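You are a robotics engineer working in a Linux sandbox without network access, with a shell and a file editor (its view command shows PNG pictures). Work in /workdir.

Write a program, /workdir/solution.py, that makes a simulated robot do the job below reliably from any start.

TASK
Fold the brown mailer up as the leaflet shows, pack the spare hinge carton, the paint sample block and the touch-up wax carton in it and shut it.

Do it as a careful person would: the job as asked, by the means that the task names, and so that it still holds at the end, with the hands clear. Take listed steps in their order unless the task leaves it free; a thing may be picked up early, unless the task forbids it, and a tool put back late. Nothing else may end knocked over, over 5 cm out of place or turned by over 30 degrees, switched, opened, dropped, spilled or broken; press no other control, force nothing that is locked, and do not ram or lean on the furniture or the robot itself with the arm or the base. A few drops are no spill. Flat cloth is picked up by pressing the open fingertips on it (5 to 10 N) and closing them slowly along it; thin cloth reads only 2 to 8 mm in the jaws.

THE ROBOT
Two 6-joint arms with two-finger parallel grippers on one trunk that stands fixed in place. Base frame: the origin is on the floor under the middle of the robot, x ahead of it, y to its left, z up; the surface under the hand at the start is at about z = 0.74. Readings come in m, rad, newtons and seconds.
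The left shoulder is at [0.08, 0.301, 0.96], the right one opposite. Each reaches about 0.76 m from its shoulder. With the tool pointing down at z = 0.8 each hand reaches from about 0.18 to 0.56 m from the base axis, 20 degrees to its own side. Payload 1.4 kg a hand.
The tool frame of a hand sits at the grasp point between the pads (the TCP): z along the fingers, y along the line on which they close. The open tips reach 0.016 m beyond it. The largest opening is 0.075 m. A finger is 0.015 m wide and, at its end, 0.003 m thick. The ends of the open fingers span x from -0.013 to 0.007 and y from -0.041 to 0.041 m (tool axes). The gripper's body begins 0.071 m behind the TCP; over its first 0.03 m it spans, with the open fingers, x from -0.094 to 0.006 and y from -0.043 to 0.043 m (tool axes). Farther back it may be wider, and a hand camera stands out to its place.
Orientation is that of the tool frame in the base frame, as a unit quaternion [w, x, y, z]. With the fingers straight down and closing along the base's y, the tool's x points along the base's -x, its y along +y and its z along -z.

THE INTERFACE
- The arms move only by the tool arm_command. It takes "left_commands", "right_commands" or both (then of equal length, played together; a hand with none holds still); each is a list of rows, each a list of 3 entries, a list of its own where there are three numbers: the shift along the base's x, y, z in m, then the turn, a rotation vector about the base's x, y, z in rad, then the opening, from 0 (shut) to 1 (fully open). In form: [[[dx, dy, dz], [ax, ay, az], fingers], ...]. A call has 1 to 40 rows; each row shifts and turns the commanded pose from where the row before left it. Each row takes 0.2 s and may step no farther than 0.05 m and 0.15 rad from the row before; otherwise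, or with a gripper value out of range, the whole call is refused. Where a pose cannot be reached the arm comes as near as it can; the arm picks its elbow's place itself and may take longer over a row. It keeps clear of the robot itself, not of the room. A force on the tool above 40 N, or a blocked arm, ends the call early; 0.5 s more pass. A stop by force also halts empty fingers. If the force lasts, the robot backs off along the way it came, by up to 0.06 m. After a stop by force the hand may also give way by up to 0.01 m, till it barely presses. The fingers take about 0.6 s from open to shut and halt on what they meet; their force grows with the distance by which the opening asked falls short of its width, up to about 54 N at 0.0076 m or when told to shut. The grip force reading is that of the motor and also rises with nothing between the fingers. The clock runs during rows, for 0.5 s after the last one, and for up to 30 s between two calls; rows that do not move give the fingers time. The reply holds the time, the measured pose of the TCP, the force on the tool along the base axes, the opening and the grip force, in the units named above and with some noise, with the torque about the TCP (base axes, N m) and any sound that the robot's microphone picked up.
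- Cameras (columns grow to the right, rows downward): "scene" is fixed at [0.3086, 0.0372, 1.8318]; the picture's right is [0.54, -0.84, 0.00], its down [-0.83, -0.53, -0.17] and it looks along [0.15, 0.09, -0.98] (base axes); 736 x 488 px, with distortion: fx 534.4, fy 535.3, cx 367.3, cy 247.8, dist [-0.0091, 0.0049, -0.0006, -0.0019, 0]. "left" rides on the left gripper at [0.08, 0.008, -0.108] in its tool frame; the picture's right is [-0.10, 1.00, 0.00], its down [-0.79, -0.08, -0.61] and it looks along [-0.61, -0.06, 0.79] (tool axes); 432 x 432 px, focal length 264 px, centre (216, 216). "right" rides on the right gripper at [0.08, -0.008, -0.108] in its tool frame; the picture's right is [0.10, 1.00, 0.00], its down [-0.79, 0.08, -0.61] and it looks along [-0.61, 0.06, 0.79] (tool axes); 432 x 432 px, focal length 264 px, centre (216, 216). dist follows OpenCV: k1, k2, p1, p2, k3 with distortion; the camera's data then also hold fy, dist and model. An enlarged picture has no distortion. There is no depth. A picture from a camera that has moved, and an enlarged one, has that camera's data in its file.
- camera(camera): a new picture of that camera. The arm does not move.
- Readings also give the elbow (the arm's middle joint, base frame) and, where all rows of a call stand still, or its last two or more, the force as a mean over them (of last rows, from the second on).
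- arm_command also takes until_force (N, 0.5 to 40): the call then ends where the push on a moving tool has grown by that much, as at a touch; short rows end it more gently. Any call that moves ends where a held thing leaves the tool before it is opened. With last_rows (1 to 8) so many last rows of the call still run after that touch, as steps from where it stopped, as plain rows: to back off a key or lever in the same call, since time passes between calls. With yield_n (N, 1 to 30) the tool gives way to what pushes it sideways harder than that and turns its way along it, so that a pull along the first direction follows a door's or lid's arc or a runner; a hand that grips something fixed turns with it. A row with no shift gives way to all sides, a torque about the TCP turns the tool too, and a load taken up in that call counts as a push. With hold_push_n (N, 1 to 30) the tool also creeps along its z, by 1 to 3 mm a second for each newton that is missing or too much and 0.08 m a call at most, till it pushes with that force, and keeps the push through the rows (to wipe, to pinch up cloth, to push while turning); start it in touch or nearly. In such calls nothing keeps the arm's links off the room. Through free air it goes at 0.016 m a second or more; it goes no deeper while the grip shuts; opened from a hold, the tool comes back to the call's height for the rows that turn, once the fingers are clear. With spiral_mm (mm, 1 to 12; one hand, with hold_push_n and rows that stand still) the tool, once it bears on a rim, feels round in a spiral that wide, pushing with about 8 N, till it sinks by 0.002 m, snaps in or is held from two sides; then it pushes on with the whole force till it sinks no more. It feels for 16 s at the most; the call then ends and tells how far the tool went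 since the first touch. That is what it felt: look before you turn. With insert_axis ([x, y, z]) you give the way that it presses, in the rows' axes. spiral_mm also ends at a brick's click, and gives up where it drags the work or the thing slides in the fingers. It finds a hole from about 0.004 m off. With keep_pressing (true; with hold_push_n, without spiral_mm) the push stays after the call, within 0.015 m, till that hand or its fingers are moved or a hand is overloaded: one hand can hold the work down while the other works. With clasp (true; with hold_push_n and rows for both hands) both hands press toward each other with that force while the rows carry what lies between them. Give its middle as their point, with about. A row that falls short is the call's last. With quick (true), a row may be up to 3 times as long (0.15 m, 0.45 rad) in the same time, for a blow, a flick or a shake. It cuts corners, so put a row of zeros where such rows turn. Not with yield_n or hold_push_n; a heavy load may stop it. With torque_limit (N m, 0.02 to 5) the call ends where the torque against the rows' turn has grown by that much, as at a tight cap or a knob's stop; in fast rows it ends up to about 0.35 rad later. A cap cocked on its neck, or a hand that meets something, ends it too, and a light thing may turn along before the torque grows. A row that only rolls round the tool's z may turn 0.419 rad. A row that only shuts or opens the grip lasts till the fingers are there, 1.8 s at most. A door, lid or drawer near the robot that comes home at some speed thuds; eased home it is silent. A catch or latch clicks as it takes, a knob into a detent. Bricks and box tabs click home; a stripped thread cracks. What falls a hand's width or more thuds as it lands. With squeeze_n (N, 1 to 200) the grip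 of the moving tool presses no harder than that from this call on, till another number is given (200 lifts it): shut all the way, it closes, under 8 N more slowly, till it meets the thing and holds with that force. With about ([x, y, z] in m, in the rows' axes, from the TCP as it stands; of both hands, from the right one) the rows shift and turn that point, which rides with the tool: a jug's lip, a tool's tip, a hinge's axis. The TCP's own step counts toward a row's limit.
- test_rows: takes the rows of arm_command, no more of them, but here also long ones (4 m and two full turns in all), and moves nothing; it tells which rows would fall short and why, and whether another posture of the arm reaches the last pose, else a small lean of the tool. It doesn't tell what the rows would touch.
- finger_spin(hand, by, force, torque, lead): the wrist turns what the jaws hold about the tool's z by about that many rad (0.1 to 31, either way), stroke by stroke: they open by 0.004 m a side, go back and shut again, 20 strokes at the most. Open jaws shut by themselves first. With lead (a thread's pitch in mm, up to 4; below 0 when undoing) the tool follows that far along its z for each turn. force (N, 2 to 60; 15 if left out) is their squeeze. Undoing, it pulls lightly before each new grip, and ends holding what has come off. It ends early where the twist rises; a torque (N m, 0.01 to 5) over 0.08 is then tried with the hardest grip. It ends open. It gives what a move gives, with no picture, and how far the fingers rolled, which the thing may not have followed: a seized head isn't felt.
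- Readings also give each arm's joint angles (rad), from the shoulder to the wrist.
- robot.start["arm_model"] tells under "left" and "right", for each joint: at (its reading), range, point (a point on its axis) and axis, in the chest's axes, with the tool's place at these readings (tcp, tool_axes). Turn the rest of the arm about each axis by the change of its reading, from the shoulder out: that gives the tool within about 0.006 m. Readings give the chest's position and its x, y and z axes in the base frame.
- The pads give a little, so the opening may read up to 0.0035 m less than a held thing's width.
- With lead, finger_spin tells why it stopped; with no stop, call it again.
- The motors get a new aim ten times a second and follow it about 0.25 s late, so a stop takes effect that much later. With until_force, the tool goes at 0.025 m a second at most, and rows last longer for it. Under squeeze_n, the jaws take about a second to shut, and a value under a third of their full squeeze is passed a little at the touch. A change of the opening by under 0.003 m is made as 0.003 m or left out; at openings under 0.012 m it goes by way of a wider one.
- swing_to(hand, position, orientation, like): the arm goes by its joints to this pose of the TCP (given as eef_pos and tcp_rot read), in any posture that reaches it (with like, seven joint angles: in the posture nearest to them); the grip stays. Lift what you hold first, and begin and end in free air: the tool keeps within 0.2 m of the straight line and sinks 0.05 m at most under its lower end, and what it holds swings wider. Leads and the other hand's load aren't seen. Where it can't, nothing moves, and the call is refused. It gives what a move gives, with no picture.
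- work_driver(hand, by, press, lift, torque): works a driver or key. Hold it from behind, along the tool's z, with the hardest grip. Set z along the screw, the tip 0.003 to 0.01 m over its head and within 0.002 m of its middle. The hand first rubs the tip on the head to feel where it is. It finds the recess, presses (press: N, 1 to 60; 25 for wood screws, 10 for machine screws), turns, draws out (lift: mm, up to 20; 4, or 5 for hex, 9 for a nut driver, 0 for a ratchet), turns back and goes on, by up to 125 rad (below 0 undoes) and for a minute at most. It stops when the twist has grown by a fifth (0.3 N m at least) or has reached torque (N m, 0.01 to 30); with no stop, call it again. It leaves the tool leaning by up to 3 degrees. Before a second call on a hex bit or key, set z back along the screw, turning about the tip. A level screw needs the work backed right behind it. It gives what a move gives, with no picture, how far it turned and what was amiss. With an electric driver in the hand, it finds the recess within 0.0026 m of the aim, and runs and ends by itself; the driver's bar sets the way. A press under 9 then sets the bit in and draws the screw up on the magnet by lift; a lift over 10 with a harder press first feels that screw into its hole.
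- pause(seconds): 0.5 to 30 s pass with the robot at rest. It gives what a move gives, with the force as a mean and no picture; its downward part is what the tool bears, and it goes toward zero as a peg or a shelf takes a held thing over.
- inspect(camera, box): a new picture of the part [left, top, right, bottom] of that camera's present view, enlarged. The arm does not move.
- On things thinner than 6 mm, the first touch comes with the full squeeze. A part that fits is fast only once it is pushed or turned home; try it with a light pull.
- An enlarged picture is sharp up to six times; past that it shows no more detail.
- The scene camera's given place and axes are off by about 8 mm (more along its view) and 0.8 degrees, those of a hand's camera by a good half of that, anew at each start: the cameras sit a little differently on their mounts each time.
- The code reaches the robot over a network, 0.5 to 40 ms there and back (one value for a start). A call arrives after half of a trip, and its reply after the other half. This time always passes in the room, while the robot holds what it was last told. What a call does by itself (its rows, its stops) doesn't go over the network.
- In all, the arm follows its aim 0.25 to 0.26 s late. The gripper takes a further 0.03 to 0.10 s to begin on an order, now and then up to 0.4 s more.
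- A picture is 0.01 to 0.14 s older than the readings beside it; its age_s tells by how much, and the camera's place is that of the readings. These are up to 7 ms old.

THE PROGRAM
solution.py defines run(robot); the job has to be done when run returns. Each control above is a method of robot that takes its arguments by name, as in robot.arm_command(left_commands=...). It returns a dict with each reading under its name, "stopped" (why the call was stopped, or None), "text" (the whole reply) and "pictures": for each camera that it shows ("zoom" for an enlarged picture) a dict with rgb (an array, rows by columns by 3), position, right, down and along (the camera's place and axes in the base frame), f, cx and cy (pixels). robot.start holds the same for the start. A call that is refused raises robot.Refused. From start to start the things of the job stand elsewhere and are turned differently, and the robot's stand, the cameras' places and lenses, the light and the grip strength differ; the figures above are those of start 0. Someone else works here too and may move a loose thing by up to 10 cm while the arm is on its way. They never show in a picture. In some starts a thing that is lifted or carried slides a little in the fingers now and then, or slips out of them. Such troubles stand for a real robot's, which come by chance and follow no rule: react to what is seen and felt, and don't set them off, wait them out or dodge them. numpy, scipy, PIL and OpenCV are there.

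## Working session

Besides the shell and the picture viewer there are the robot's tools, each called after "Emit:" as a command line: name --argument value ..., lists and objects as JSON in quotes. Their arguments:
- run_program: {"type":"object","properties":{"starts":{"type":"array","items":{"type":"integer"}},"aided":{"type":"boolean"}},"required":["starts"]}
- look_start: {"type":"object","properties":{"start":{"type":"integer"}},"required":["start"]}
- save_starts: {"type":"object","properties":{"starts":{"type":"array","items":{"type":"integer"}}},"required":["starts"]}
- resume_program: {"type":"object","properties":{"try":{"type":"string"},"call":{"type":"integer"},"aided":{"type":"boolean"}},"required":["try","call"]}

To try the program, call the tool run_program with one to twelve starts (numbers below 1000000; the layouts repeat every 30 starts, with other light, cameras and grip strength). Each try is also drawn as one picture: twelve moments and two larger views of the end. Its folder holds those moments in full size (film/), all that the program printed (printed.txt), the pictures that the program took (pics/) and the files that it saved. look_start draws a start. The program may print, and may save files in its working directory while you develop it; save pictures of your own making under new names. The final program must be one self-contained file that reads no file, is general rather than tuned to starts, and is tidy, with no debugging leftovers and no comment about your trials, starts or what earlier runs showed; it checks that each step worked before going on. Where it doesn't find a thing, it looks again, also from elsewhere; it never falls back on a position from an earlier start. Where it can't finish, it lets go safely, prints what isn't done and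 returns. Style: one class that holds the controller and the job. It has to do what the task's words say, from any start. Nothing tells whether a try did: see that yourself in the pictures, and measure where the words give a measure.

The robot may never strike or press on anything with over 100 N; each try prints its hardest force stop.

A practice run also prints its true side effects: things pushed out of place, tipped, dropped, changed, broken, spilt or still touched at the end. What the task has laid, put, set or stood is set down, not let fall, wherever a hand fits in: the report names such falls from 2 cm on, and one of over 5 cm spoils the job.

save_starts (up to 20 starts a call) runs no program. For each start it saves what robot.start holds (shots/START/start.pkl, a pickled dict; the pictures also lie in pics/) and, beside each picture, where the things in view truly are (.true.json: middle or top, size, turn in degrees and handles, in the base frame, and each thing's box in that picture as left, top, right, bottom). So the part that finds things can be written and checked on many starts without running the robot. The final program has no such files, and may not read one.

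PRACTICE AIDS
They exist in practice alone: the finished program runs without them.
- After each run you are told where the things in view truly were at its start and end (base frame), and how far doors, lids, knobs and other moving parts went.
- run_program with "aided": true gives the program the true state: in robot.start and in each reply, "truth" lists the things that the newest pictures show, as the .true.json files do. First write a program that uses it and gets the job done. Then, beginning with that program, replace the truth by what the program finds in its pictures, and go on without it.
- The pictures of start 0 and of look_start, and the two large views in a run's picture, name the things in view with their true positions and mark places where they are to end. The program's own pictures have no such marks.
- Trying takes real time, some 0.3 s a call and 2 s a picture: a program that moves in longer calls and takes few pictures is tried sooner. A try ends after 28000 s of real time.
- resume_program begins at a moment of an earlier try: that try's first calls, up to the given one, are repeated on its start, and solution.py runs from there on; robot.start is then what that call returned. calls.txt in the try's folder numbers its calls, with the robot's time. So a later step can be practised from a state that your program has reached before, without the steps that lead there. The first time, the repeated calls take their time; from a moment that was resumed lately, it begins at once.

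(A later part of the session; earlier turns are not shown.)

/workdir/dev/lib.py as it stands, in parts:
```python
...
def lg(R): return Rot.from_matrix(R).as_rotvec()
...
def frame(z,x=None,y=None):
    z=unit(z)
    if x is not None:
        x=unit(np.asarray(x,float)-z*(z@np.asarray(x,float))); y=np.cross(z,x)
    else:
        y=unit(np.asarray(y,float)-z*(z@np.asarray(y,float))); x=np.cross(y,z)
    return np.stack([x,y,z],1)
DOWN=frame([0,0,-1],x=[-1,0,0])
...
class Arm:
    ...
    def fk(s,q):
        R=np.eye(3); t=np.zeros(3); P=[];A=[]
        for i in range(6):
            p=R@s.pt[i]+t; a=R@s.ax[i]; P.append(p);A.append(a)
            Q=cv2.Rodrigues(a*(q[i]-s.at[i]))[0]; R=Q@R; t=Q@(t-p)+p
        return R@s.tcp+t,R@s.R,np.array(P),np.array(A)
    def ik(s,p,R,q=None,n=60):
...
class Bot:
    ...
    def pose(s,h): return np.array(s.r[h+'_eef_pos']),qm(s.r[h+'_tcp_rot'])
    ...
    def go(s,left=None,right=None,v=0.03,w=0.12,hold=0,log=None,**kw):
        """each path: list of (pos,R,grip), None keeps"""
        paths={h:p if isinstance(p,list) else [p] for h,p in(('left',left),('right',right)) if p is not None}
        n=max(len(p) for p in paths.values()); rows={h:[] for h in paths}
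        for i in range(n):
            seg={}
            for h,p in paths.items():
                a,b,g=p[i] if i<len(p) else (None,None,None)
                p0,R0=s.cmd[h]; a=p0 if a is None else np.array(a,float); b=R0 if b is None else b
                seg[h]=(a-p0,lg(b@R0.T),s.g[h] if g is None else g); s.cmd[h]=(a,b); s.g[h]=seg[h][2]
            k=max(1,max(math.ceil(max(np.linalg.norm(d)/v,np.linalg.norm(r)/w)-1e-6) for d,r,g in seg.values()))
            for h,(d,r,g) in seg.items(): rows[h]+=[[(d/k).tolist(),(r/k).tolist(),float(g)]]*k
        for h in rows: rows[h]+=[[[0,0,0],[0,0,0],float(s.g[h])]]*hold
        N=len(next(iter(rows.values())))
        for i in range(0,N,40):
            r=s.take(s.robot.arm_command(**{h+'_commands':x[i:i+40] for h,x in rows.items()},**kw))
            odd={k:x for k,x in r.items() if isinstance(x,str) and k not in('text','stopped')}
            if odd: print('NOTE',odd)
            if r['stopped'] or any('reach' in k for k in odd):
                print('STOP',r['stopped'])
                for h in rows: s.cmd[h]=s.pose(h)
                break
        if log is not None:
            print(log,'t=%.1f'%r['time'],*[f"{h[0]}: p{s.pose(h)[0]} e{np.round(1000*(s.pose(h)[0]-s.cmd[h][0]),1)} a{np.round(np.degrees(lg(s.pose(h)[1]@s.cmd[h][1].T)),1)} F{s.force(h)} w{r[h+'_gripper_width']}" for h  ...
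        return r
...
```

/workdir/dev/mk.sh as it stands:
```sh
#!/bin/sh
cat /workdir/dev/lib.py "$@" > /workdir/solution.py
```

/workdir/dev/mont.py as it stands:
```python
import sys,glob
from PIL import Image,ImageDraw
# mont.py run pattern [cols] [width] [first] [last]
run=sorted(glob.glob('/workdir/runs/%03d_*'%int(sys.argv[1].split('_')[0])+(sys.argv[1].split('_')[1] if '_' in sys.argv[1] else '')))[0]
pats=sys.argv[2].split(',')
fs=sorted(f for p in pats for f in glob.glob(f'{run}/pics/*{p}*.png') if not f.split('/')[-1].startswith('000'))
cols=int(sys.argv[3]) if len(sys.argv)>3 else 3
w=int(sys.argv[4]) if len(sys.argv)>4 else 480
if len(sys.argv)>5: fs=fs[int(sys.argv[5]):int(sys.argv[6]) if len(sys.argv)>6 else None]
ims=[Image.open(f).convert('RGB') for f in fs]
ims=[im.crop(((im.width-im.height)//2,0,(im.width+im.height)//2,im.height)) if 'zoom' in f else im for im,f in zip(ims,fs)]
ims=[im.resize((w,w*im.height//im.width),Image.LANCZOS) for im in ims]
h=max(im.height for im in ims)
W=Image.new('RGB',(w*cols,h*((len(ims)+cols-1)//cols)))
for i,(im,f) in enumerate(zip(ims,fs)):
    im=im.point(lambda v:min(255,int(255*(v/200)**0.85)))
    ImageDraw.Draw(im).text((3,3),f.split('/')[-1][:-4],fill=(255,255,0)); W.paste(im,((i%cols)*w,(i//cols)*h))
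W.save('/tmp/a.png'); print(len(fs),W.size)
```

Emit:
run_program --starts '[0]' --aided true

```text
start 0: the program ran to its end; ended at 38 s after 29 calls; force stops 0; side effects: spares is still touched; picture: runs/008_start0/film.png
truly, at the start (base frame, m): brown mailer middle [0.43, 0.126, 0.741], turned -92.0 degrees; spare hinge carton middle [0.588, 0.294, 0.75], turned 22.0 degrees; brown mailer inside top [0.434, 0.126, 0.743], turned -92.0 degrees; paint sample block middle [0.302, 0.42, 0.748], turned -84.0 degrees; touch-up wax carton middle [0.298, -0.154, 0.749], turned -122.0 degrees; brown mailer right front ear middle [0.332, 0.002, 0.741], turned to -0.0 degrees (shut 90.0, open 0.0); brown mailer front wall middle [0.336, 0.13, 0.741], turned to 0.0 degrees (shut 90.0, open 0.0); brown mailer right outer wall middle [0.424, -0.01, 0.741], turned to 0.0 degrees (shut 90.0, open 0.0); brown mailer right wall top middle [0.423, -0.045, 0.741], turned to 0.0 degrees (shut 90.0, open 0.0); brown mailer right inner wall middle [0.422, -0.081, 0.741], turned to 0.0 degrees (shut 90.0, open 0.0); brown mailer left front ear middle [0.342, 0.257, 0.741], turned to -0.0 degrees (shut 90.0, open 0.0); brown mailer left wall top middle [0.436, 0.298, 0.741], turned to 0.0 degrees (shut 90.0, open 0.0); brown mailer left inner wall middle [0.438, 0.333, 0.741], turned to 0.0 degrees (shut 90.0, open 0.0); brown mailer left outer wall middle [0.435, 0.262, 0.741], turned to 0.0 degrees (shut 90.0, open 0.0); brown mailer right back ear middle [0.517, -0.005, 0.741], turned to 0.0 degrees (shut 90.0, open 0.0); brown mailer back wall middle [0.524, 0.123, 0.741], turned to -0.0 degrees (shut 90.0, open 0.0)
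truly, at the end (base frame, m): brown mailer middle [0.431, 0.125, 0.741], turned -91.0 degrees; spare hinge carton middle [0.588, 0.294, 0.75], turned 22.0 degrees; brown mailer inside top [0.435, 0.125, 0.743], turned -91.0 degrees; paint sample block middle [0.302, 0.42, 0.748], turned -84.0 degrees; touch-up wax carton middle [0.298, -0.154, 0.749], turned -122.0 degrees; brown mailer left outer wall middle [0.435, 0.261, 0.741], turned to 0.0 degrees (shut 90.0, open 0.0); brown mailer left back ear middle [0.527, 0.25, 0.742], turned to 0.0 degrees (shut 90.0, open 0.0); brown mailer back wall middle [0.525, 0.122, 0.741], turned to 0.0 degrees (shut 90.0, open 0.0); brown mailer front wall middle [0.337, 0.127, 0.742], turned to -0.0 degrees (shut 90.0, open 0.0); brown mailer left wall top middle [0.435, 0.297, 0.742], turned to -0.0 degrees (shut 90.0, open 0.0); brown mailer right front ear middle [0.335, 0.0, 0.742], turned to 0.0 degrees (shut 90.0, open 0.0); brown mailer left inner wall middle [0.436, 0.332, 0.742], turned to -0.0 degrees (shut 90.0, open 0.0); brown mailer left front ear middle [0.342, 0.255, 0.742], turned to 0.0 degrees (shut 90.0, open 0.0); brown mailer left lid wing middle [0.621, 0.236, 0.742], turned to 0.0 degrees (shut 90.0, open 0.0); brown mailer lid middle [0.617, 0.12, 0.741], turned to 0.0 degrees (shut 90.0, open 0.0); brown mailer right outer wall middle [0.427, -0.011, 0.742], turned to 0.0 degrees (shut 90.0, open 0.0)
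truly, parts that move: brown mailer right front ear turns from 90 (shut) to 0 (open) degrees: -0 at the start, -0 to -0 on the way, 0 at the end; brown mailer front wall turns from 90 (shut) to 0 (open) degrees: 0 at the start, 0 to 0 on the way, -0 at the end; brown mailer right outer wall turns from 90 (shut) to 0 (open) degrees: 0 at the start, 0 to 0 on the way, 0 at the end; brown mailer right wall top turns from 90 (shut) to 0 (open) degrees: 0 at the start, 0 to 0 on the way, 0 at the end; brown mailer right inner wall turns from 90 (shut) to 0 (open) degrees: 0 at the start, 0 to 0 on the way, 0 at the end; brown mailer left front ear turns from 90 (shut) to 0 (open) degrees: -0 at the start, -0 to -0 on the way, 0 at the end; brown mailer left wall top turns from 90 (shut) to 0 (open) degrees: 0 at the start, 0 to 0 on the way, -0 at the end; brown mailer left inner wall turns from 90 (shut) to 0 (open) degrees: 0 at the start, 0 to 0 on the way, -0 at the end
41] -92.0 t0
z0.020 t=4.5 l: p[0.4676 0.1944 0.7828] e[5.  2.4 8.5] a[ 0.8 -1.4 -0.2] F[0.2 0.3 0.9] w0.0 r: p[0.2711 0.0854 0.7848] e[-1.2  3.4  9.9] a[ 1.2  0.6 -0.7] F[-0.1  0.   1.7] w0.0  box [0.43, 0.126, 0.741] -92.0 t0
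z0.010 t=5.6 l: p[0.4681 0.1943 0.7743] e[ 5.5  2.3 10. ] a[ 0.8 -1.5 -0.2] F[-0.2  0.2  1.2] w0.0 r: p[0.2718 0.0878 0.7773] e[-0.5  5.8 12.4] a[ 1.6  0.4 -0.7] F[0.9 0.9 2.3] w0.0  box [0.43, 0.126, 0.741] -92.0 t0
z0.005 t=6.8 l: p[0.4676 0.1944 0.7685] e[5.  2.4 9.2] a[ 0.8 -1.3 -0.2] F[-1.7  0.8  1. ] w0.0 r: p[0.2722 0.0878 0.7717] e[-0.1  5.8 11.8] a[ 1.5  0.4 -0.6] F[0.1 1.2 1.5] w0.0  box [0.43, 0.126, 0.741] -92.0 t0
z0.000 t=7.9 l: p[0.4676 0.1943 0.7634] e[5.  2.3 9.1] a[ 0.8 -1.3 -0.2] F[-0.5  0.5  2. ] w0.0 r: p[0.2725 0.0883 0.7667] e[ 0.2  6.3 11.8] a[ 1.6  0.3 -0.5] F[0.4 0.2 0.5] w0.0  box [0.43, 0.126, 0.741] -92.0 t0
z-0.005 t=9.0 l: p[0.468  0.194  0.7585] e[5.4 2.  9.2] a[ 0.8 -1.3 -0.2] F[0.3 0.8 1.7] w0.0 r: p[0.2726 0.0885 0.7655] e[ 0.3  6.5 12.6] a[ 1.8  0.3 -0.6] F[-0.3  0.6  2.1] w0.0  box [0.43, 0.126, 0.741] -92.0 t0
z-0.010 t=10.2 l: p[0.4676 0.1944 0.7536] e[5.  2.4 9.3] a[ 0.8 -1.2 -0.2] F[-0.9  0.6  1. ] w0.0 r: p[0.2726 0.0884 0.7652] e[ 0.3  6.4 12.3] a[ 1.6  0.3 -0.5] F[-0.7  0.3  1.9] w0.0  box [0.43, 0.126, 0.741] -92.0 t0
in t=12.1 r: p[0.2945 0.0784 0.7585] e[-5.7 -2.5  5.6] a[ 0.1  0.5 -0.4] F[-2.5 -5.1  2.1] w0.0  box [0.431, 0.125, 0.741] -92.0 t0
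th10 t=13.3 r: p[0.2986 0.08   0.7622] e[-5.  -0.8 -2.7] a[ 0.2  0.4 -0.3] F[-1.6 -3.8  0.3] w0.0  box [0.431, 0.125, 0.742] -92.0 t0
th20 t=14.4 r: p[0.301  0.0771 0.7655] e[-7.1 -3.5 -8.5] a[-0.5  0.6 -0.3] F[-1.1 -2.5 -1.7] w0.0  box [0.431, 0.125, 0.742] -92.0 t0
 box [0.431, 0.125, 0.742] -92.0 t0
th35 t=15.6 r: p[0.3113 0.0765 0.774 ] e[ -5.2  -3.8 -11.8] a[-0.8  0.6 -0.4] F[-0.6 -0.9 -1.4] w0.0  box [0.431, 0.125, 0.742] -92.0 t0
th60 t=17.2 r: p[0.3296 0.0753 0.7876] e[ -5.1  -4.3 -12.3] a[-0.9  0.5 -0.5] F[-0.7 -1.  -1.6] w0.0  box [0.431, 0.125, 0.742] -92.0 t0
th90 t=18.9 r: p[0.3593 0.0789 0.8097] e[-1.4  0.3  2.8] a[ 0.4 -0.8 -0.5] F[-2.8 -3.8  1. ] w0.0  box [0.431, 0.125, 0.742] -92.0 t0
 box [0.431, 0.125, 0.742] -92.0 t0
back t=21.1 r: p[0.2825 0.0812 0.8053] e[ 0.3 -0.4 -9.6] a[-1.2  1.1  0.6] F[ 0.1  4.6 -1.4] w0.0  box [0.431, 0.125, 0.741] -92.0 t0
 box [0.431, 0.125, 0.741] -92.0 t0
 box [0.431, 0.125, 0.741] -91.0 t0
 box [0.431, 0.125, 0.741] -91.0 t0
 box [0.431, 0.125, 0.741] -91.0 t0
 box [0.431, 0.125, 0.741] -91.0 t0
```

```bash
cd /workdir; head -9 runs/008_start0/printed.txt; python3 dev/mont.py 8 zoom,right 4 400
```

```text
a t=3.1 l: p[0.4574 0.1984 0.816 ] e[-5.2  6.4  1.7] a[ 1.6  0.2 -0.3] F[-4.3  0.9 -0.1] w0.0 r: p[0.2684 0.0829 0.8257] e[-3.9  0.9 10.8] a[ 1.6  1.1 -2.5] F[0.4 0.1 0.9] w0.0  box [0.43, 0.126, 0.741] -92.0 t0
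z0.020 t=4.5 l: p[0.4676 0.1944 0.7828] e[5.  2.4 8.5] a[ 0.8 -1.4 -0.2] F[0.2 0.3 0.9] w0.0 r: p[0.2711 0.0854 0.7848] e[-1.2  3.4  9.9] a[ 1.2  0.6 -0.7] F[-0.1  0.   1.7] w0.0  box [0.43, 0.126, 0.741] -92.0 t0
z0.010 t=5.6 l: p[0.4681 0.1943 0.7743] e[ 5.5  2.3 10. ] a[ 0.8 -1.5 -0.2] F[-0.2  0.2  1.2] w0.0 r: p[0.2718 0.0878 0.7773] e[-0.5  5.8 12.4] a[ 1.6  0.4 -0.7] F[0.9 0.9 2.3] w0.0  box [0.43, 0.126, 0.741] -92.0 t0
z0.005 t=6.8 l: p[0.4676 0.1944 0.7685] e[5.  2.4 9.2] a[ 0.8 -1.3 -0.2] F[-1.7  0.8  1. ] w0.0 r: p[0.2722 0.0878 0.7717] e[-0.1  5.8 11.8] a[ 1.5  0.4 -0.6] F[0.1 1.2 1.5] w0.0  box [0.43, 0.126, 0.741] -92.0 t0
z0.000 t=7.9 l: p[0.4676 0.1943 0.7634] e[5.  2.3 9.1] a[ 0.8 -1.3 -0.2] F[-0.5  0.5  2. ] w0.0 r: p[0.2725 0.0883 0.7667] e[ 0.2  6.3 11.8] a[ 1.6  0.3 -0.5] F[0.4 0.2 0.5] w0.0  box [0.43, 0.126, 0.741] -92.0 t0
z-0.005 t=9.0 l: p[0.468  0.194  0.7585] e[5.4 2.  9.2] a[ 0.8 -1.3 -0.2] F[0.3 0.8 1.7] w0.0 r: p[0.2726 0.0885 0.7655] e[ 0.3  6.5 12.6] a[ 1.8  0.3 -0.6] F[-0.3  0.6  2.1] w0.0  box [0.43, 0.126, 0.741] -92.0 t0
z-0.010 t=10.2 l: p[0.4676 0.1944 0.7536] e[5.  2.4 9.3] a[ 0.8 -1.2 -0.2] F[-0.9  0.6  1. ] w0.0 r: p[0.2726 0.0884 0.7652] e[ 0.3  6.4 12.3] a[ 1.6  0.3 -0.5] F[-0.7  0.3  1.9] w0.0  box [0.43, 0.126, 0.741] -92.0 t0
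in t=12.1 r: p[0.2945 0.0784 0.7585] e[-5.7 -2.5  5.6] a[ 0.1  0.5 -0.4] F[-2.5 -5.1  2.1] w0.0  box [0.431, 0.125, 0.741] -92.0 t0
th10 t=13.3 r: p[0.2986 0.08   0.7622] e[-5.  -0.8 -2.7] a[ 0.2  0.4 -0.3] F[-1.6 -3.8  0.3] w0.0  box [0.431, 0.125, 0.742] -92.0 t0
11 (1600, 1200)
```

View /tmp/a.png

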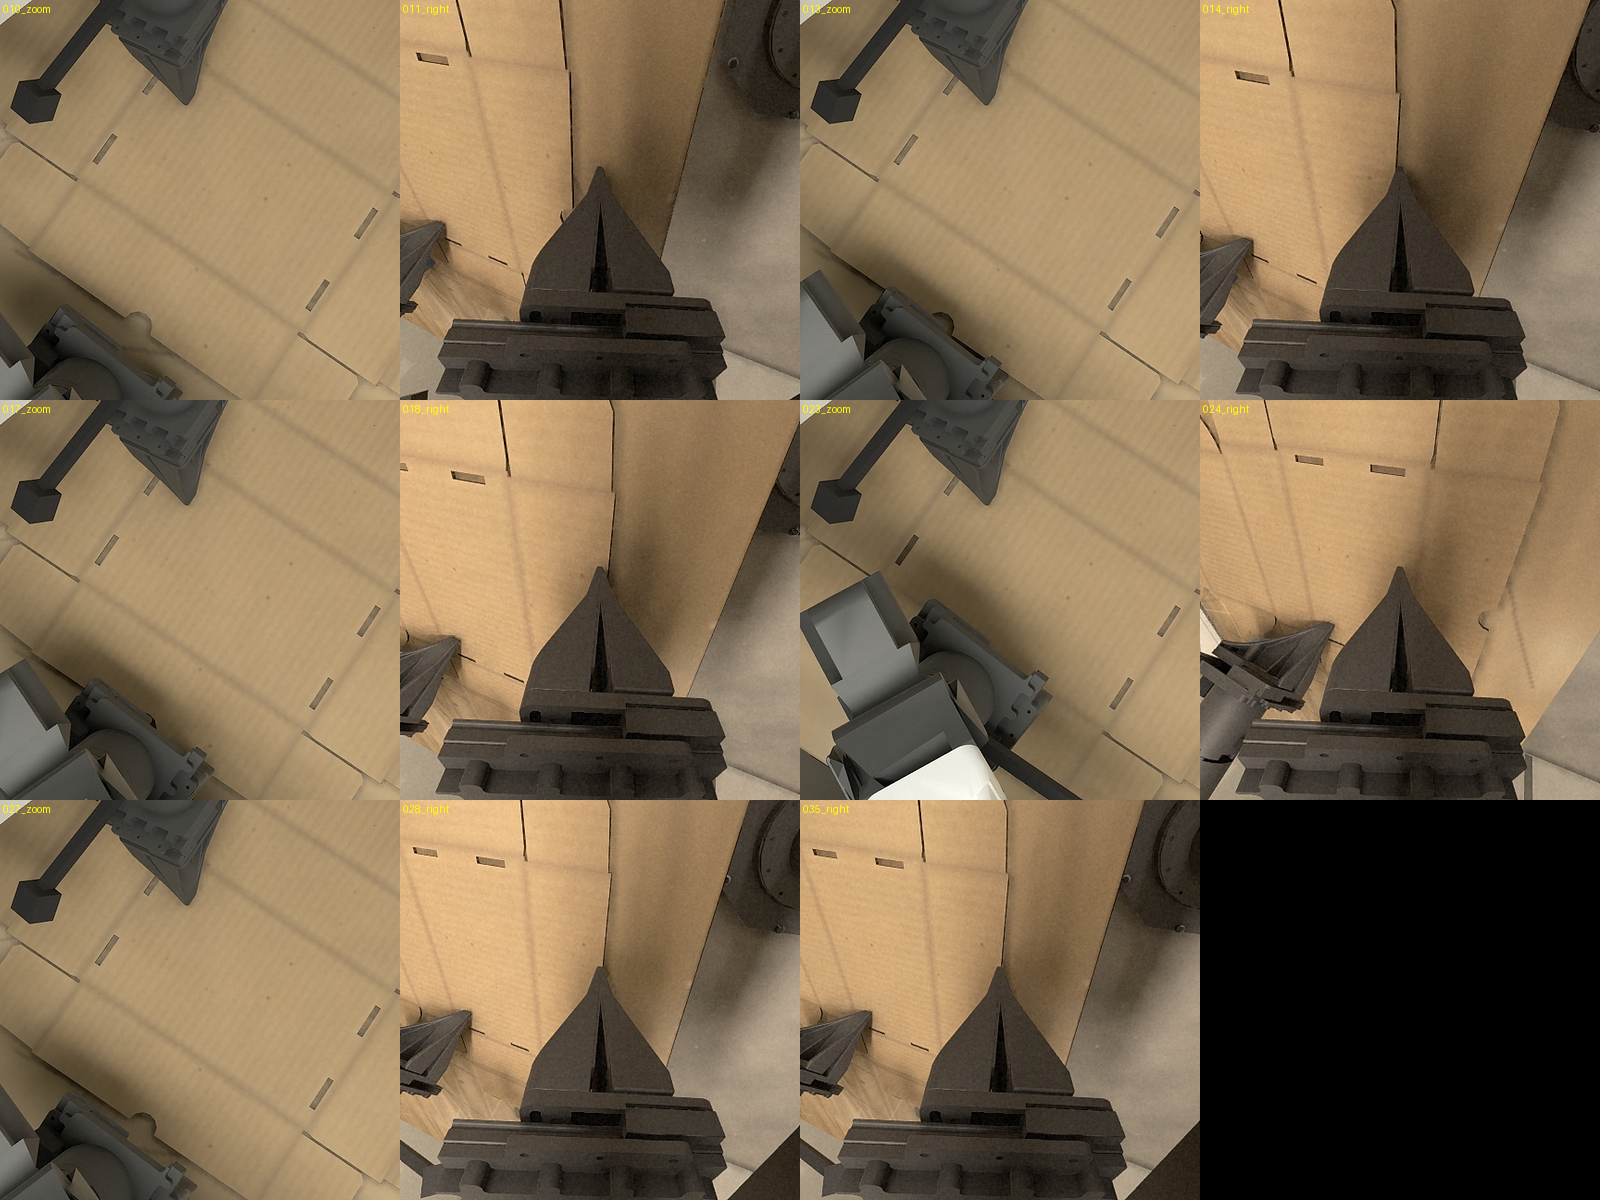

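```bash
cd /workdir
cat > dev/e4.py <<'EOF'
def run(robot):
    b=Bot(robot); rng=np.random.default_rng(0); A={h:Arm(robot.start['arm_model'][h]) for h in('left','right')}
    log=[]
    b.go(left=([0.35,0.3,0.9],DOWN,0),right=([0.35,-0.3,0.9],DOWN,0))
    q={h:A[h].ik(*b.cmd[h])[0] for h in A}; q0={h:q[h].copy() for h in A}
    for i in range(70):
        for h in A:
            big=i%7==0
            q[h]=(q0[h]+rng.uniform(-1,1,6)*[0.3,0.2,0.2,0.1,0.4,0.5]+[0,0.2,0.1,-0.4,0,0]) if big else q[h]+rng.uniform(-1,1,6)*0.04
        r=b.go(**{h:A[h].fk(q[h])[:2]+(0,) for h in A},hold=3,v=0.03 if i%2 else 0.005)
        log.append({h:(q[h].copy(),np.array(r[h+'_joint angles'])[A[h].idx],np.array(r[h+'_mean force']),np.array(r[h+'_wrist_torque']),b.pose(h)) for h in A})
    pickle.dump((robot.start['arm_model'],log),open('fric.pkl','wb'))
EOF
dev/mk.sh dev/e4.py
```

```text
(no output)
```

Emit:
run_program --starts '[0,1]'

```text
start 0: the program ran to its end; ended at 154 s after 72 calls; force stops 0; side effects: none; picture: runs/009_start0/film.png
truly, at the start (base frame, m): brown mailer middle [0.43, 0.126, 0.741], turned -92.0 degrees; spare hinge carton middle [0.588, 0.294, 0.75], turned 22.0 degrees; brown mailer inside top [0.434, 0.126, 0.743], turned -92.0 degrees; paint sample block middle [0.302, 0.42, 0.748], turned -84.0 degrees; touch-up wax carton middle [0.298, -0.154, 0.749], turned -122.0 degrees; brown mailer right front ear middle [0.332, 0.002, 0.741], turned to -0.0 degrees (shut 90.0, open 0.0); brown mailer front wall middle [0.336, 0.13, 0.741], turned to 0.0 degrees (shut 90.0, open 0.0); brown mailer right outer wall middle [0.424, -0.01, 0.741], turned to 0.0 degrees (shut 90.0, open 0.0); brown mailer right wall top middle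 [0.423, -0.045, 0.741], turned to 0.0 degrees (shut 90.0, open 0.0); brown mailer right inner wall middle [0.422, -0.081, 0.741], turned to 0.0 degrees (shut 90.0, open 0.0); brown mailer left front ear middle [0.342, 0.257, 0.741], turned to -0.0 degrees (shut 90.0, open 0.0); brown mailer left wall top middle [0.436, 0.298, 0.741], turned to 0.0 degrees (shut 90.0, open 0.0); brown mailer left inner wall middle [0.438, 0.333, 0.741], turned to 0.0 degrees (shut 90.0, open 0.0); brown mailer left outer wall middle [0.435, 0.262, 0.741], turned to 0.0 degrees (shut 90.0, open 0.0); brown mailer right back ear middle [0.517, -0.005, 0.741], turned to 0.0 degrees (shut 90.0, open 0.0); brown mailer back wall middle [0.524, 0.123, 0.741], turned to -0.0 degrees (shut 90.0, open 0.0)
truly, at the end (base frame, m): brown mailer middle [0.43, 0.126, 0.741], turned -92.0 degrees; spare hinge carton middle [0.588, 0.294, 0.75], turned 22.0 degrees; brown mailer inside top [0.434, 0.126, 0.743], turned -92.0 degrees; paint sample block middle [0.302, 0.42, 0.748], turned -84.0 degrees; touch-up wax carton middle [0.298, -0.154, 0.749], turned -122.0 degrees; brown mailer left front ear middle [0.342, 0.257, 0.741], turned to -0.0 degrees (shut 90.0, open 0.0); brown mailer right inner wall middle [0.422, -0.081, 0.741], turned to 0.0 degrees (shut 90.0, open 0.0); brown mailer left outer wall middle [0.435, 0.262, 0.741], turned to 0.0 degrees (shut 90.0, open 0.0); brown mailer left wall top middle [0.436, 0.298, 0.741], turned to 0.0 degrees (shut 90.0, open 0.0); brown mailer right wall top middle [0.423, -0.045, 0.741], turned to 0.0 degrees (shut 90.0, open 0.0); brown mailer left inner wall middle [0.438, 0.333, 0.741], turned to 0.0 degrees (shut 90.0, open 0.0); brown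 mailer right front ear middle [0.332, 0.002, 0.741], turned to -0.0 degrees (shut 90.0, open 0.0); brown mailer right outer wall middle [0.424, -0.01, 0.741], turned to 0.0 degrees (shut 90.0, open 0.0); brown mailer front wall middle [0.336, 0.13, 0.741], turned to 0.0 degrees (shut 90.0, open 0.0); brown mailer left back ear middle [0.527, 0.25, 0.741], turned to 0.0 degrees (shut 90.0, open 0.0); brown mailer right back ear middle [0.517, -0.005, 0.741], turned to 0.0 degrees (shut 90.0, open 0.0)
truly, parts that move: brown mailer right front ear turns from 90 (shut) to 0 (open) degrees: -0 at the start, -0 to -0 on the way, -0 at the end; brown mailer front wall turns from 90 (shut) to 0 (open) degrees: 0 at the start, 0 to 0 on the way, 0 at the end; brown mailer right outer wall turns from 90 (shut) to 0 (open) degrees: 0 at the start, 0 to 0 on the way, 0 at the end; brown mailer right wall top turns from 90 (shut) to 0 (open) degrees: 0 at the start, 0 to 0 on the way, 0 at the end; brown mailer right inner wall turns from 90 (shut) to 0 (open) degrees: 0 at the start, 0 to 0 on the way, 0 at the end; brown mailer left front ear turns from 90 (shut) to 0 (open) degrees: -0 at the start, -0 to -0 on the way, -0 at the end; brown mailer left wall top turns from 90 (shut) to 0 (open) degrees: 0 at the start, 0 to 0 on the way, 0 at the end; brown mailer left inner wall turns from 90 (shut) to 0 (open) degrees: 0 at the start, 0 to 0 on the way, 0 at the end

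start 1: the program ran to its end; ended at 154 s after 72 calls; force stops 0; side effects: none; picture: runs/009_start1/film.png
truly, at the start (base frame, m): brown mailer middle [0.417, 0.004, 0.741], turned -174.0 degrees; spare hinge carton middle [0.493, 0.23, 0.75], turned 79.0 degrees; brown mailer inside top [0.418, 0.0, 0.743], turned -174.0 degrees; paint sample block middle [0.459, 0.442, 0.748], turned -178.0 degrees; touch-up wax carton middle [0.458, -0.389, 0.749], turned -147.0 degrees; brown mailer right front ear middle [0.281, 0.083, 0.741], turned to -0.0 degrees (shut 90.0, open 0.0); brown mailer front wall middle [0.407, 0.098, 0.741], turned to 0.0 degrees (shut 90.0, open 0.0); brown mailer right back ear middle [0.3, -0.101, 0.741], turned to 0.0 degrees (shut 90.0, open 0.0); brown mailer right wall top middle [0.246, -0.014, 0.741], turned to -0.0 degrees (shut 90.0, open 0.0); brown mailer right outer wall middle [0.282, -0.01, 0.741], turned to -0.0 degrees (shut 90.0, open 0.0); brown mailer right inner wall middle [0.211, -0.018, 0.741], turned to -0.0 degrees (shut 90.0, open 0.0); brown mailer right lid wing middle [0.322, -0.194, 0.741], turned to 0.0 degrees (shut 90.0, open 0.0); brown mailer back wall middle [0.427, -0.089, 0.741], turned to -0.0 degrees (shut 90.0, open 0.0); brown mailer left front ear middle [0.534, 0.11, 0.741], turned to -0.0 degrees (shut 90.0, open 0.0); brown mailer lid middle [0.437, -0.181, 0.741], turned to -0.0 degrees (shut 90.0, open 0.0); brown mailer left outer wall middle [0.553, 0.019, 0.741], turned to 0.0 degrees (shut 90.0, open 0.0)
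truly, at the end (base frame, m): brown mailer middle [0.417, 0.004, 0.741], turned -174.0 degrees; spare hinge carton middle [0.493, 0.23, 0.75], turned 79.0 degrees; brown mailer inside top [0.418, 0.0, 0.743], turned -174.0 degrees; paint sample block middle [0.459, 0.442, 0.748], turned -178.0 degrees; touch-up wax carton middle [0.458, -0.389, 0.749], turned -147.0 degrees; brown mailer right lid wing middle [0.322, -0.194, 0.741], turned to 0.0 degrees (shut 90.0, open 0.0); brown mailer right back ear middle [0.3, -0.101, 0.741], turned to 0.0 degrees (shut 90.0, open 0.0); brown mailer lid middle [0.437, -0.181, 0.741], turned to -0.0 degrees (shut 90.0, open 0.0); brown mailer back wall middle [0.427, -0.089, 0.741], turned to -0.0 degrees (shut 90.0, open 0.0); brown mailer tuck flap middle [0.446, -0.269, 0.741], turned to -0.0 degrees (shut 90.0, open 0.0); brown mailer right outer wall middle [0.282, -0.01, 0.741], turned to -0.0 degrees (shut 90.0, open 0.0); brown mailer right wall top middle [0.246, -0.014, 0.741], turned to -0.0 degrees (shut 90.0, open 0.0); brown mailer right inner wall middle [0.211, -0.018, 0.741], turned to -0.0 degrees (shut 90.0, open 0.0); brown mailer left lid wing middle [0.553, -0.17, 0.741], turned to 0.0 degrees (shut 90.0, open 0.0); brown mailer front wall middle [0.407, 0.098, 0.741], turned to 0.0 degrees (shut 90.0, open 0.0); brown mailer left back ear middle [0.554, -0.074, 0.741], turned to 0.0 degrees (shut 90.0, open 0.0)
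truly, parts that move: brown mailer right front ear turns from 90 (shut) to 0 (open) degrees: -0 at the start, -0 to -0 on the way, -0 at the end; brown mailer front wall turns from 90 (shut) to 0 (open) degrees: 0 at the start, 0 to 0 on the way, 0 at the end; brown mailer right back ear turns from 90 (shut) to 0 (open) degrees: 0 at the start, 0 to 0 on the way, 0 at the end; brown mailer right wall top turns from 90 (shut) to 0 (open) degrees: -0 at the start, -0 to -0 on the way, -0 at the end; brown mailer right outer wall turns from 90 (shut) to 0 (open) degrees: -0 at the start, -0 to -0 on the way, -0 at the end; brown mailer right inner wall turns from 90 (shut) to 0 (open) degrees: -0 at the start, -0 to -0 on the way, -0 at the end; brown mailer right lid wing turns from 90 (shut) to 0 (open) degrees: 0 at the start, 0 to 0 on the way, 0 at the end; brown mailer back wall turns from 90 (shut) to 0 (open) degrees: -0 at the start, -0 to -0 on the way, -0 at the end
```

```bash
cd /workdir; ls runs/009_start0; cat runs/009_start*/printed.txt; cat > dev/plot.py <<'EOF'
import numpy as np,cv2
def scatter(sets,path='/tmp/a.png',cols=3,w=400,h=280):
    ims=[]
    for title,series in sets:
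        im=np.full((h,w,3),255,np.uint8)
        X=np.concatenate([s[0] for s in series]);Y=np.concatenate([s[1] for s in series])
        x0,x1,y0,y1=X.min(),X.max()+1e-9,Y.min(),Y.max()+1e-9
        f=lambda x,y:(int(20+(w-30)*(x-x0)/(x1-x0)),int(h-20-(h-45)*(y-y0)/(y1-y0)))
        cv2.line(im,f(x0,0),f(x1,0),(200,200,200));cv2.line(im,f(0,y0),f(0,y1),(200,200,200))
        for k,s in enumerate(series):
            for x,y in zip(*s[:2]): cv2.circle(im,f(x,y),2,[(255,0,0),(0,0,255),(0,160,0),(0,0,0),(200,0,200),(0,180,180)][k%6],-1)
        cv2.putText(im,f'{title} x[{x0:.3g},{x1:.3g}] y[{y0:.3g},{y1:.3g}]',(3,14),0,0.42,(0,0,0)); ims.append(im)
    while len(ims)%cols: ims.append(ims[0]*0)
    cv2.imwrite(path,np.vstack([np.hstack(ims[i:i+cols]) for i in range(0,len(ims),cols)]))
EOF
python3 -c "
import sys; sys.path.insert(0,'dev')
from lib import *; from plot import *
S=[[] for _ in range(6)]
for st in (0,1):
  m,log=pickle.load(open(f'runs/009_start{st}/fric.pkl','rb'))
  for h in('left','right'):
    A=Arm(m[h]); qc=np.array([l[h][0] for l in log]); qm_=np.array([l[h][1] for l in log])
    tau=[]
    for l in log:
        p,R,P,Ax=A.fk(l[h][1]); J=np.r_[np.cross(Ax,p-P).T,Ax.T]; tau.append(J.T@np.r_[l[h][2],l[h][3]])
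    tau=np.array(tau); e=qm_-qc
    print(st,h,'K',np.array([np.polyfit(e[:,i],tau[:,i],1)[0] for i in range(6)]).round(1),'t0',np.array([np.polyfit(e[:,i],tau[:,i],1)[1] for i in range(6)]).round(2),'e',np.percentile(e,5,0),np.percentile(e,95,0))
    for i in range(6): S[i].append((np.clip(qc[1:,i]-qm_[:-1,i],-0.07,0.07),e[1:,i]))
scatter([(f'j{i}',S[i]) for i in range(6)])
"
```

```text
calls.txt
film
film.png
fric.pkl
pics
printed.txt
solution.py
0 left K [12.2  1.6 53.  -5.1  2.3  3.2] t0 [-0.06 -0.06 -0.14 -0.09 -0.01 -0.02] e [-0.003  -0.0312 -0.0159 -0.0075 -0.0134 -0.0066] [0.0121 0.0179 0.0191 0.0194 0.0194 0.0177]
0 right K [10.5  8.8 42.5  5.6  0.7  3.2] t0 [ 0.08  0.03  0.2   0.11 -0.    0.03] e [-0.0237 -0.0204 -0.0217 -0.0178 -0.0186 -0.0214] [0.0029 0.027  0.0183 0.0182 0.0133 0.0089]
1 left K [16.2  2.8 50.2 -0.4  1.4  3.6] t0 [-0.03 -0.03  0.1  -0.1   0.   -0.01] e [-0.0094 -0.0259 -0.0223 -0.0067 -0.0168 -0.0123] [0.0108 0.0203 0.018  0.0215 0.012  0.0169]
1 right K [12.4  5.3 41.5 -0.7 -0.7  2.5] t0 [0.08 0.01 0.32 0.09 0.01 0.03] e [-0.0266 -0.0164 -0.0235 -0.016  -0.0187 -0.0263] [0.004  0.0285 0.0141 0.0199 0.0144 0.0044]
```

View /tmp/a.png

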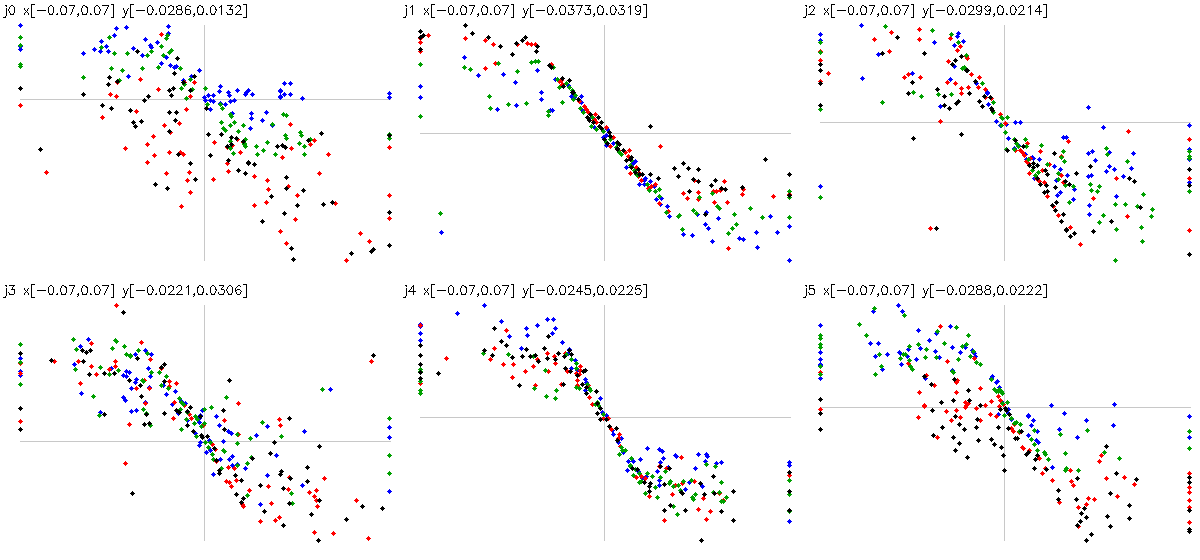

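```bash
cd /workdir; python3 -c "
import sys; sys.path.insert(0,'dev')
from lib import *; from plot import *
S=[[] for _ in range(12)]
for st in (0,1):
  m,log=pickle.load(open(f'runs/009_start{st}/fric.pkl','rb'))
  for h in('left','right'):
    A=Arm(m[h]); qc=np.array([l[h][0] for l in log]); qm_=np.array([l[h][1] for l in log])
    e=qm_-qc
    ep=np.array([np.r_[l[h][4][0]-A.fk(l[h][0])[0],lg(l[h][4][1]@A.fk(l[h][0])[1].T)] for l in log])
    print(np.abs(np.array([l[h][4][0]-A.fk(l[h][1])[0] for l in log])).max(0))
    for i in range(6): S[i].append((np.arange(70),e[:,i]));S[6+i].append((np.arange(70),ep[:,i]))
scatter([(f'j{i}',S[i]) for i in range(12)],h=220)
"
```

```text
[0.0009 0.0007 0.0006]
[0.0007 0.0007 0.0006]
[0.0009 0.0007 0.0006]
[0.0006 0.0005 0.0005]
```

View /tmp/a.png

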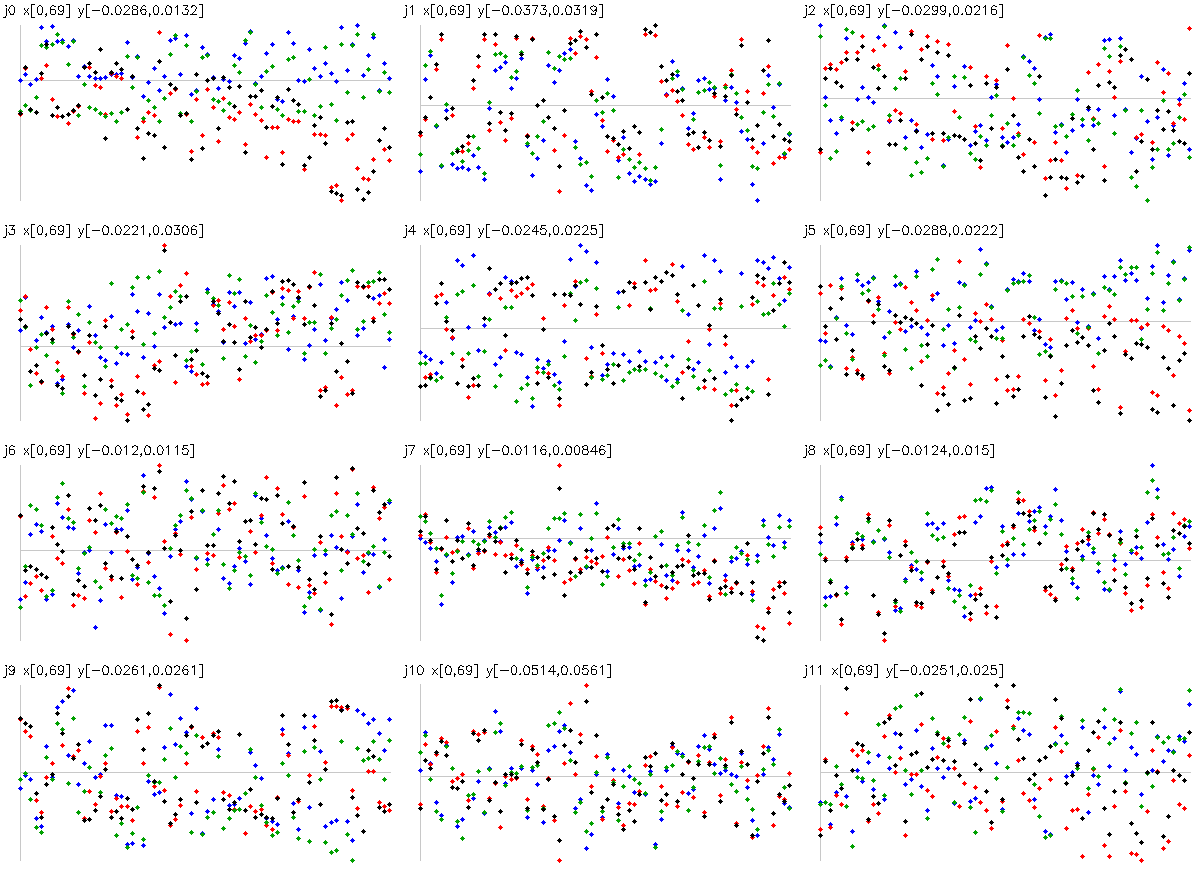

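```bash
cd /workdir; python3 - <<'EOF'
s=open('dev/lib.py').read()
s=s.replace("""for h,(d,r,g) in seg.items(): rows[h]+=[[(d/k).tolist(),(r/k).tolist(),float(g)]]*k""",
"""for h,(d,r,g) in seg.items(): rows[h]+=[[(np.round(d*(j+1)/k,4)-np.round(d*j/k,4)).tolist(),(np.round(r*(j+1)/k,4)-np.round(r*j/k,4)).tolist(),float(g)] for j in range(k)]""")
open('dev/lib.py','w').write(s)
EOF
cat > dev/e5.py <<'EOF'
def run(robot):
    b=Bot(robot); rng=np.random.default_rng(0); A={h:Arm(robot.start['arm_model'][h]) for h in('left','right')}
    log=[]
    def rec(tag):
        r=b.r; log.append((tag,{h:(A[h].ik(*b.cmd[h],np.array(r[h+'_joint angles'])[A[h].idx])[0],np.array(r[h+'_joint angles'])[A[h].idx],np.array(r[h+'_mean force']),np.array(r[h+'_wrist_torque']),b.pose(h),b.cmd[h]) for h in A}))
    for RL,RR in ((DOWN,DOWN),(frame([0.4,-0.4,-1],x=[-1,0,0]),frame([0.6,0,-1],x=[-1,0,0]))):
        pl=np.array([0.42,0.25,0.756]); pr=np.array([0.42,-0.3,0.756])
        b.go(left=(pl+[0,0,0.05],RL,0),right=(pr+[0,0,0.05],RR,0),hold=3); rec('up')
        for d in ([0,0,0.01],[0,0,0],[0,0,-0.01],[0,0,-0.02],[0,0,-0.03],[0,0,-0.04],[0,0,-0.05],[0.01,0,-0.05],[0.02,0,-0.05],[0,0,-0.05],[-0.02,0,-0.05],[0,0,-0.05],[0,0.01,-0.05],[0,0.02,-0.05],[0,-0.02,-0.05],[0,0,-0.05],[0,0,-0.03],[0,0,-0.01],[0,0,0.01],[0,0,0.03]):
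            b.go(left=(pl+d,RL,0),right=(pr+d,RR,0),hold=4,v=0.005); rec(d)
    pickle.dump((robot.start['arm_model'],log),open('press.pkl','wb'))
EOF
dev/mk.sh dev/e5.py
```

```text
(no output)
```

Emit:
run_program --starts '[0]'

```text
start 0: the program crashed; ended at 60 s after 29 calls; force stops 2, the hardest at 45 N; side effects: spares left side is still touched; picture: runs/010_start0/film.png
truly, at the start (base frame, m): brown mailer middle [0.43, 0.126, 0.741], turned -92.0 degrees; spare hinge carton middle [0.588, 0.294, 0.75], turned 22.0 degrees; brown mailer inside top [0.434, 0.126, 0.743], turned -92.0 degrees; paint sample block middle [0.302, 0.42, 0.748], turned -84.0 degrees; touch-up wax carton middle [0.298, -0.154, 0.749], turned -122.0 degrees; brown mailer right front ear middle [0.332, 0.002, 0.741], turned to -0.0 degrees (shut 90.0, open 0.0); brown mailer front wall middle [0.336, 0.13, 0.741], turned to 0.0 degrees (shut 90.0, open 0.0); brown mailer right outer wall middle [0.424, -0.01, 0.741], turned to 0.0 degrees (shut 90.0, open 0.0); brown mailer right wall top middle [0.423, -0.045, 0.741], turned to 0.0 degrees (shut 90.0, open 0.0); brown mailer right inner wall middle [0.422, -0.081, 0.741], turned to 0.0 degrees (shut 90.0, open 0.0); brown mailer left front ear middle [0.342, 0.257, 0.741], turned to -0.0 degrees (shut 90.0, open 0.0); brown mailer left wall top middle [0.436, 0.298, 0.741], turned to 0.0 degrees (shut 90.0, open 0.0); brown mailer left inner wall middle [0.438, 0.333, 0.741], turned to 0.0 degrees (shut 90.0, open 0.0); brown mailer left outer wall middle [0.435, 0.262, 0.741], turned to 0.0 degrees (shut 90.0, open 0.0); brown mailer right back ear middle [0.517, -0.005, 0.741], turned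 to 0.0 degrees (shut 90.0, open 0.0); brown mailer back wall middle [0.524, 0.123, 0.741], turned to -0.0 degrees (shut 90.0, open 0.0)
truly, at the end (base frame, m): brown mailer middle [0.433, 0.122, 0.742], turned -92.0 degrees; spare hinge carton middle [0.588, 0.294, 0.75], turned 22.0 degrees; brown mailer inside top [0.437, 0.122, 0.743], turned -92.0 degrees; paint sample block middle [0.302, 0.42, 0.748], turned -84.0 degrees; touch-up wax carton middle [0.298, -0.154, 0.749], turned -122.0 degrees; brown mailer left outer wall middle [0.437, 0.258, 0.741], turned to -0.0 degrees (shut 90.0, open 0.0); brown mailer left wall top middle [0.439, 0.294, 0.742], turned to 0.1 degrees (shut 90.0, open 0.0); brown mailer left inner wall middle [0.44, 0.329, 0.742], turned to -0.0 degrees (shut 90.0, open 0.0); brown mailer left front ear middle [0.344, 0.253, 0.742], turned to 0.0 degrees (shut 90.0, open 0.0); brown mailer left back ear middle [0.53, 0.247, 0.742], turned to 0.0 degrees (shut 90.0, open 0.0); brown mailer front wall middle [0.339, 0.126, 0.742], turned to 0.0 degrees (shut 90.0, open 0.0); brown mailer back wall middle [0.527, 0.119, 0.741], turned to -0.0 degrees (shut 90.0, open 0.0); brown mailer left lid wing middle [0.624, 0.232, 0.742], turned to 0.0 degrees (shut 90.0, open 0.0); brown mailer right inner wall middle [0.425, -0.085, 0.742], turned to -0.0 degrees (shut 90.0, open 0.0); brown mailer lid middle [0.619, 0.116, 0.742], turned to 0.0 degrees (shut 90.0, open 0.0); brown mailer right wall top middle [0.426, -0.049, 0.742], turned to -0.0 degrees (shut 90.0, open 0.0)
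truly, parts that move: brown mailer right front ear turns from 90 (shut) to 0 (open) degrees: -0 at the start, -0 to -0 on the way, -0 at the end; brown mailer front wall turns from 90 (shut) to 0 (open) degrees: 0 at the start, 0 to 0 on the way, 0 at the end; brown mailer right outer wall turns from 90 (shut) to 0 (open) degrees: 0 at the start, 0 to 0 on the way, 0 at the end; brown mailer right wall top turns from 90 (shut) to 0 (open) degrees: 0 at the start, 0 to 0 on the way, -0 at the end; brown mailer right inner wall turns from 90 (shut) to 0 (open) degrees: 0 at the start, 0 to 0 on the way, -0 at the end; brown mailer left front ear turns from 90 (shut) to 0 (open) degrees: -0 at the start, -0 to -0 on the way, 0 at the end; brown mailer left wall top turns from 90 (shut) to 0 (open) degrees: 0 at the start, 0 to 0.1 on the way, 0.1 at the end; brown mailer left inner wall turns from 90 (shut) to 0 (open) degrees: 0 at the start, 0 to 0 on the way, -0 at the end
NOTE {'stops so far': '1, the hardest at 45 N', 'stopped in row 4 (right hand)': 'the force on the tool passed its limit at 45 N (the readings are from after the stop); the commanded pose is now the measured one'}
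STOP stopped in row 4 (right hand): the force on the tool passed its limit at 45 N (the readings are from after the stop); the commanded pose is now the measured one
NOTE {'stops so far': '2, the hardest at 45 N', 'stopped in row 10 (right hand)': 'the force on the tool passed its limit at 44 N (the readings are from after the stop); the commanded pose is now the measured one'}
STOP stopped in row 10 (right hand): the force on the tool passed its limit at 44 N (the readings are from after the stop); the commanded pose is now the measured one
Traceback (most recent call last):
  File "solution.py", line 97, in run
    b.go(left=(pl+d,RL,0),right=(pr+d,RR,0),hold=4,v=0.005); rec(d)
                                                             ~~~^^^
  File "solution.py", line 92, in rec
    r=b.r; log.append((tag,{h:(A[h].ik(*b.cmd[h],np.array(r[h+'_joint angles'])[A[h].idx])[0],np.array(r[h+'_joint angles'])[A[h].idx],np.array(r[h+'_mean force']),np.array(r[h+'_wrist_torque']),b.pose(h),b.cmd[h]) for h in A}))
                                                                                                                                                ~^^^^^^^^^^^^^^^^^
KeyError: 'left_mean force'
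```

```bash
cd /workdir; python3 -c "
import sys; sys.path.insert(0,'dev')
from lib import *; from plot import *
m,log=pickle.load(open(f'runs/010_start0/press.pkl','rb'))
np.set_printoptions(precision=1)
for h in('right','left'):
    A=Arm(m[h]); T=[];E=[]
    for t,l in log:
        qc,q,F,M,po,cm=l[h]
        p,R,P,Ax=A.fk(q); J=np.r_[np.cross(Ax,p-P).T,Ax.T]; tau=J.T@np.r_[F,M]; T.append(tau);E.append(q-qc)
        if h=='right': print(t,((po[0]-[0.42,-0.3,0.756])*1000),'F',F,'e',(q-qc)*1000,'tau',np.array2string(tau,precision=2))
    T=np.array(T);E=np.array(E); print([np.polyfit(E[:,i],T[:,i],1)[0].round(1) for i in range(6)])
"
```

```text
Traceback (most recent call last):
  File "<string>", line 4, in <module>
    m,log=pickle.load(open(f'runs/010_start0/press.pkl','rb'))
                      ~~~~^^^^^^^^^^^^^^^^^^^^^^^^^^^^^^^^^^^
FileNotFoundError: [Errno 2] No such file or directory: 'runs/010_start0/press.pkl'
```

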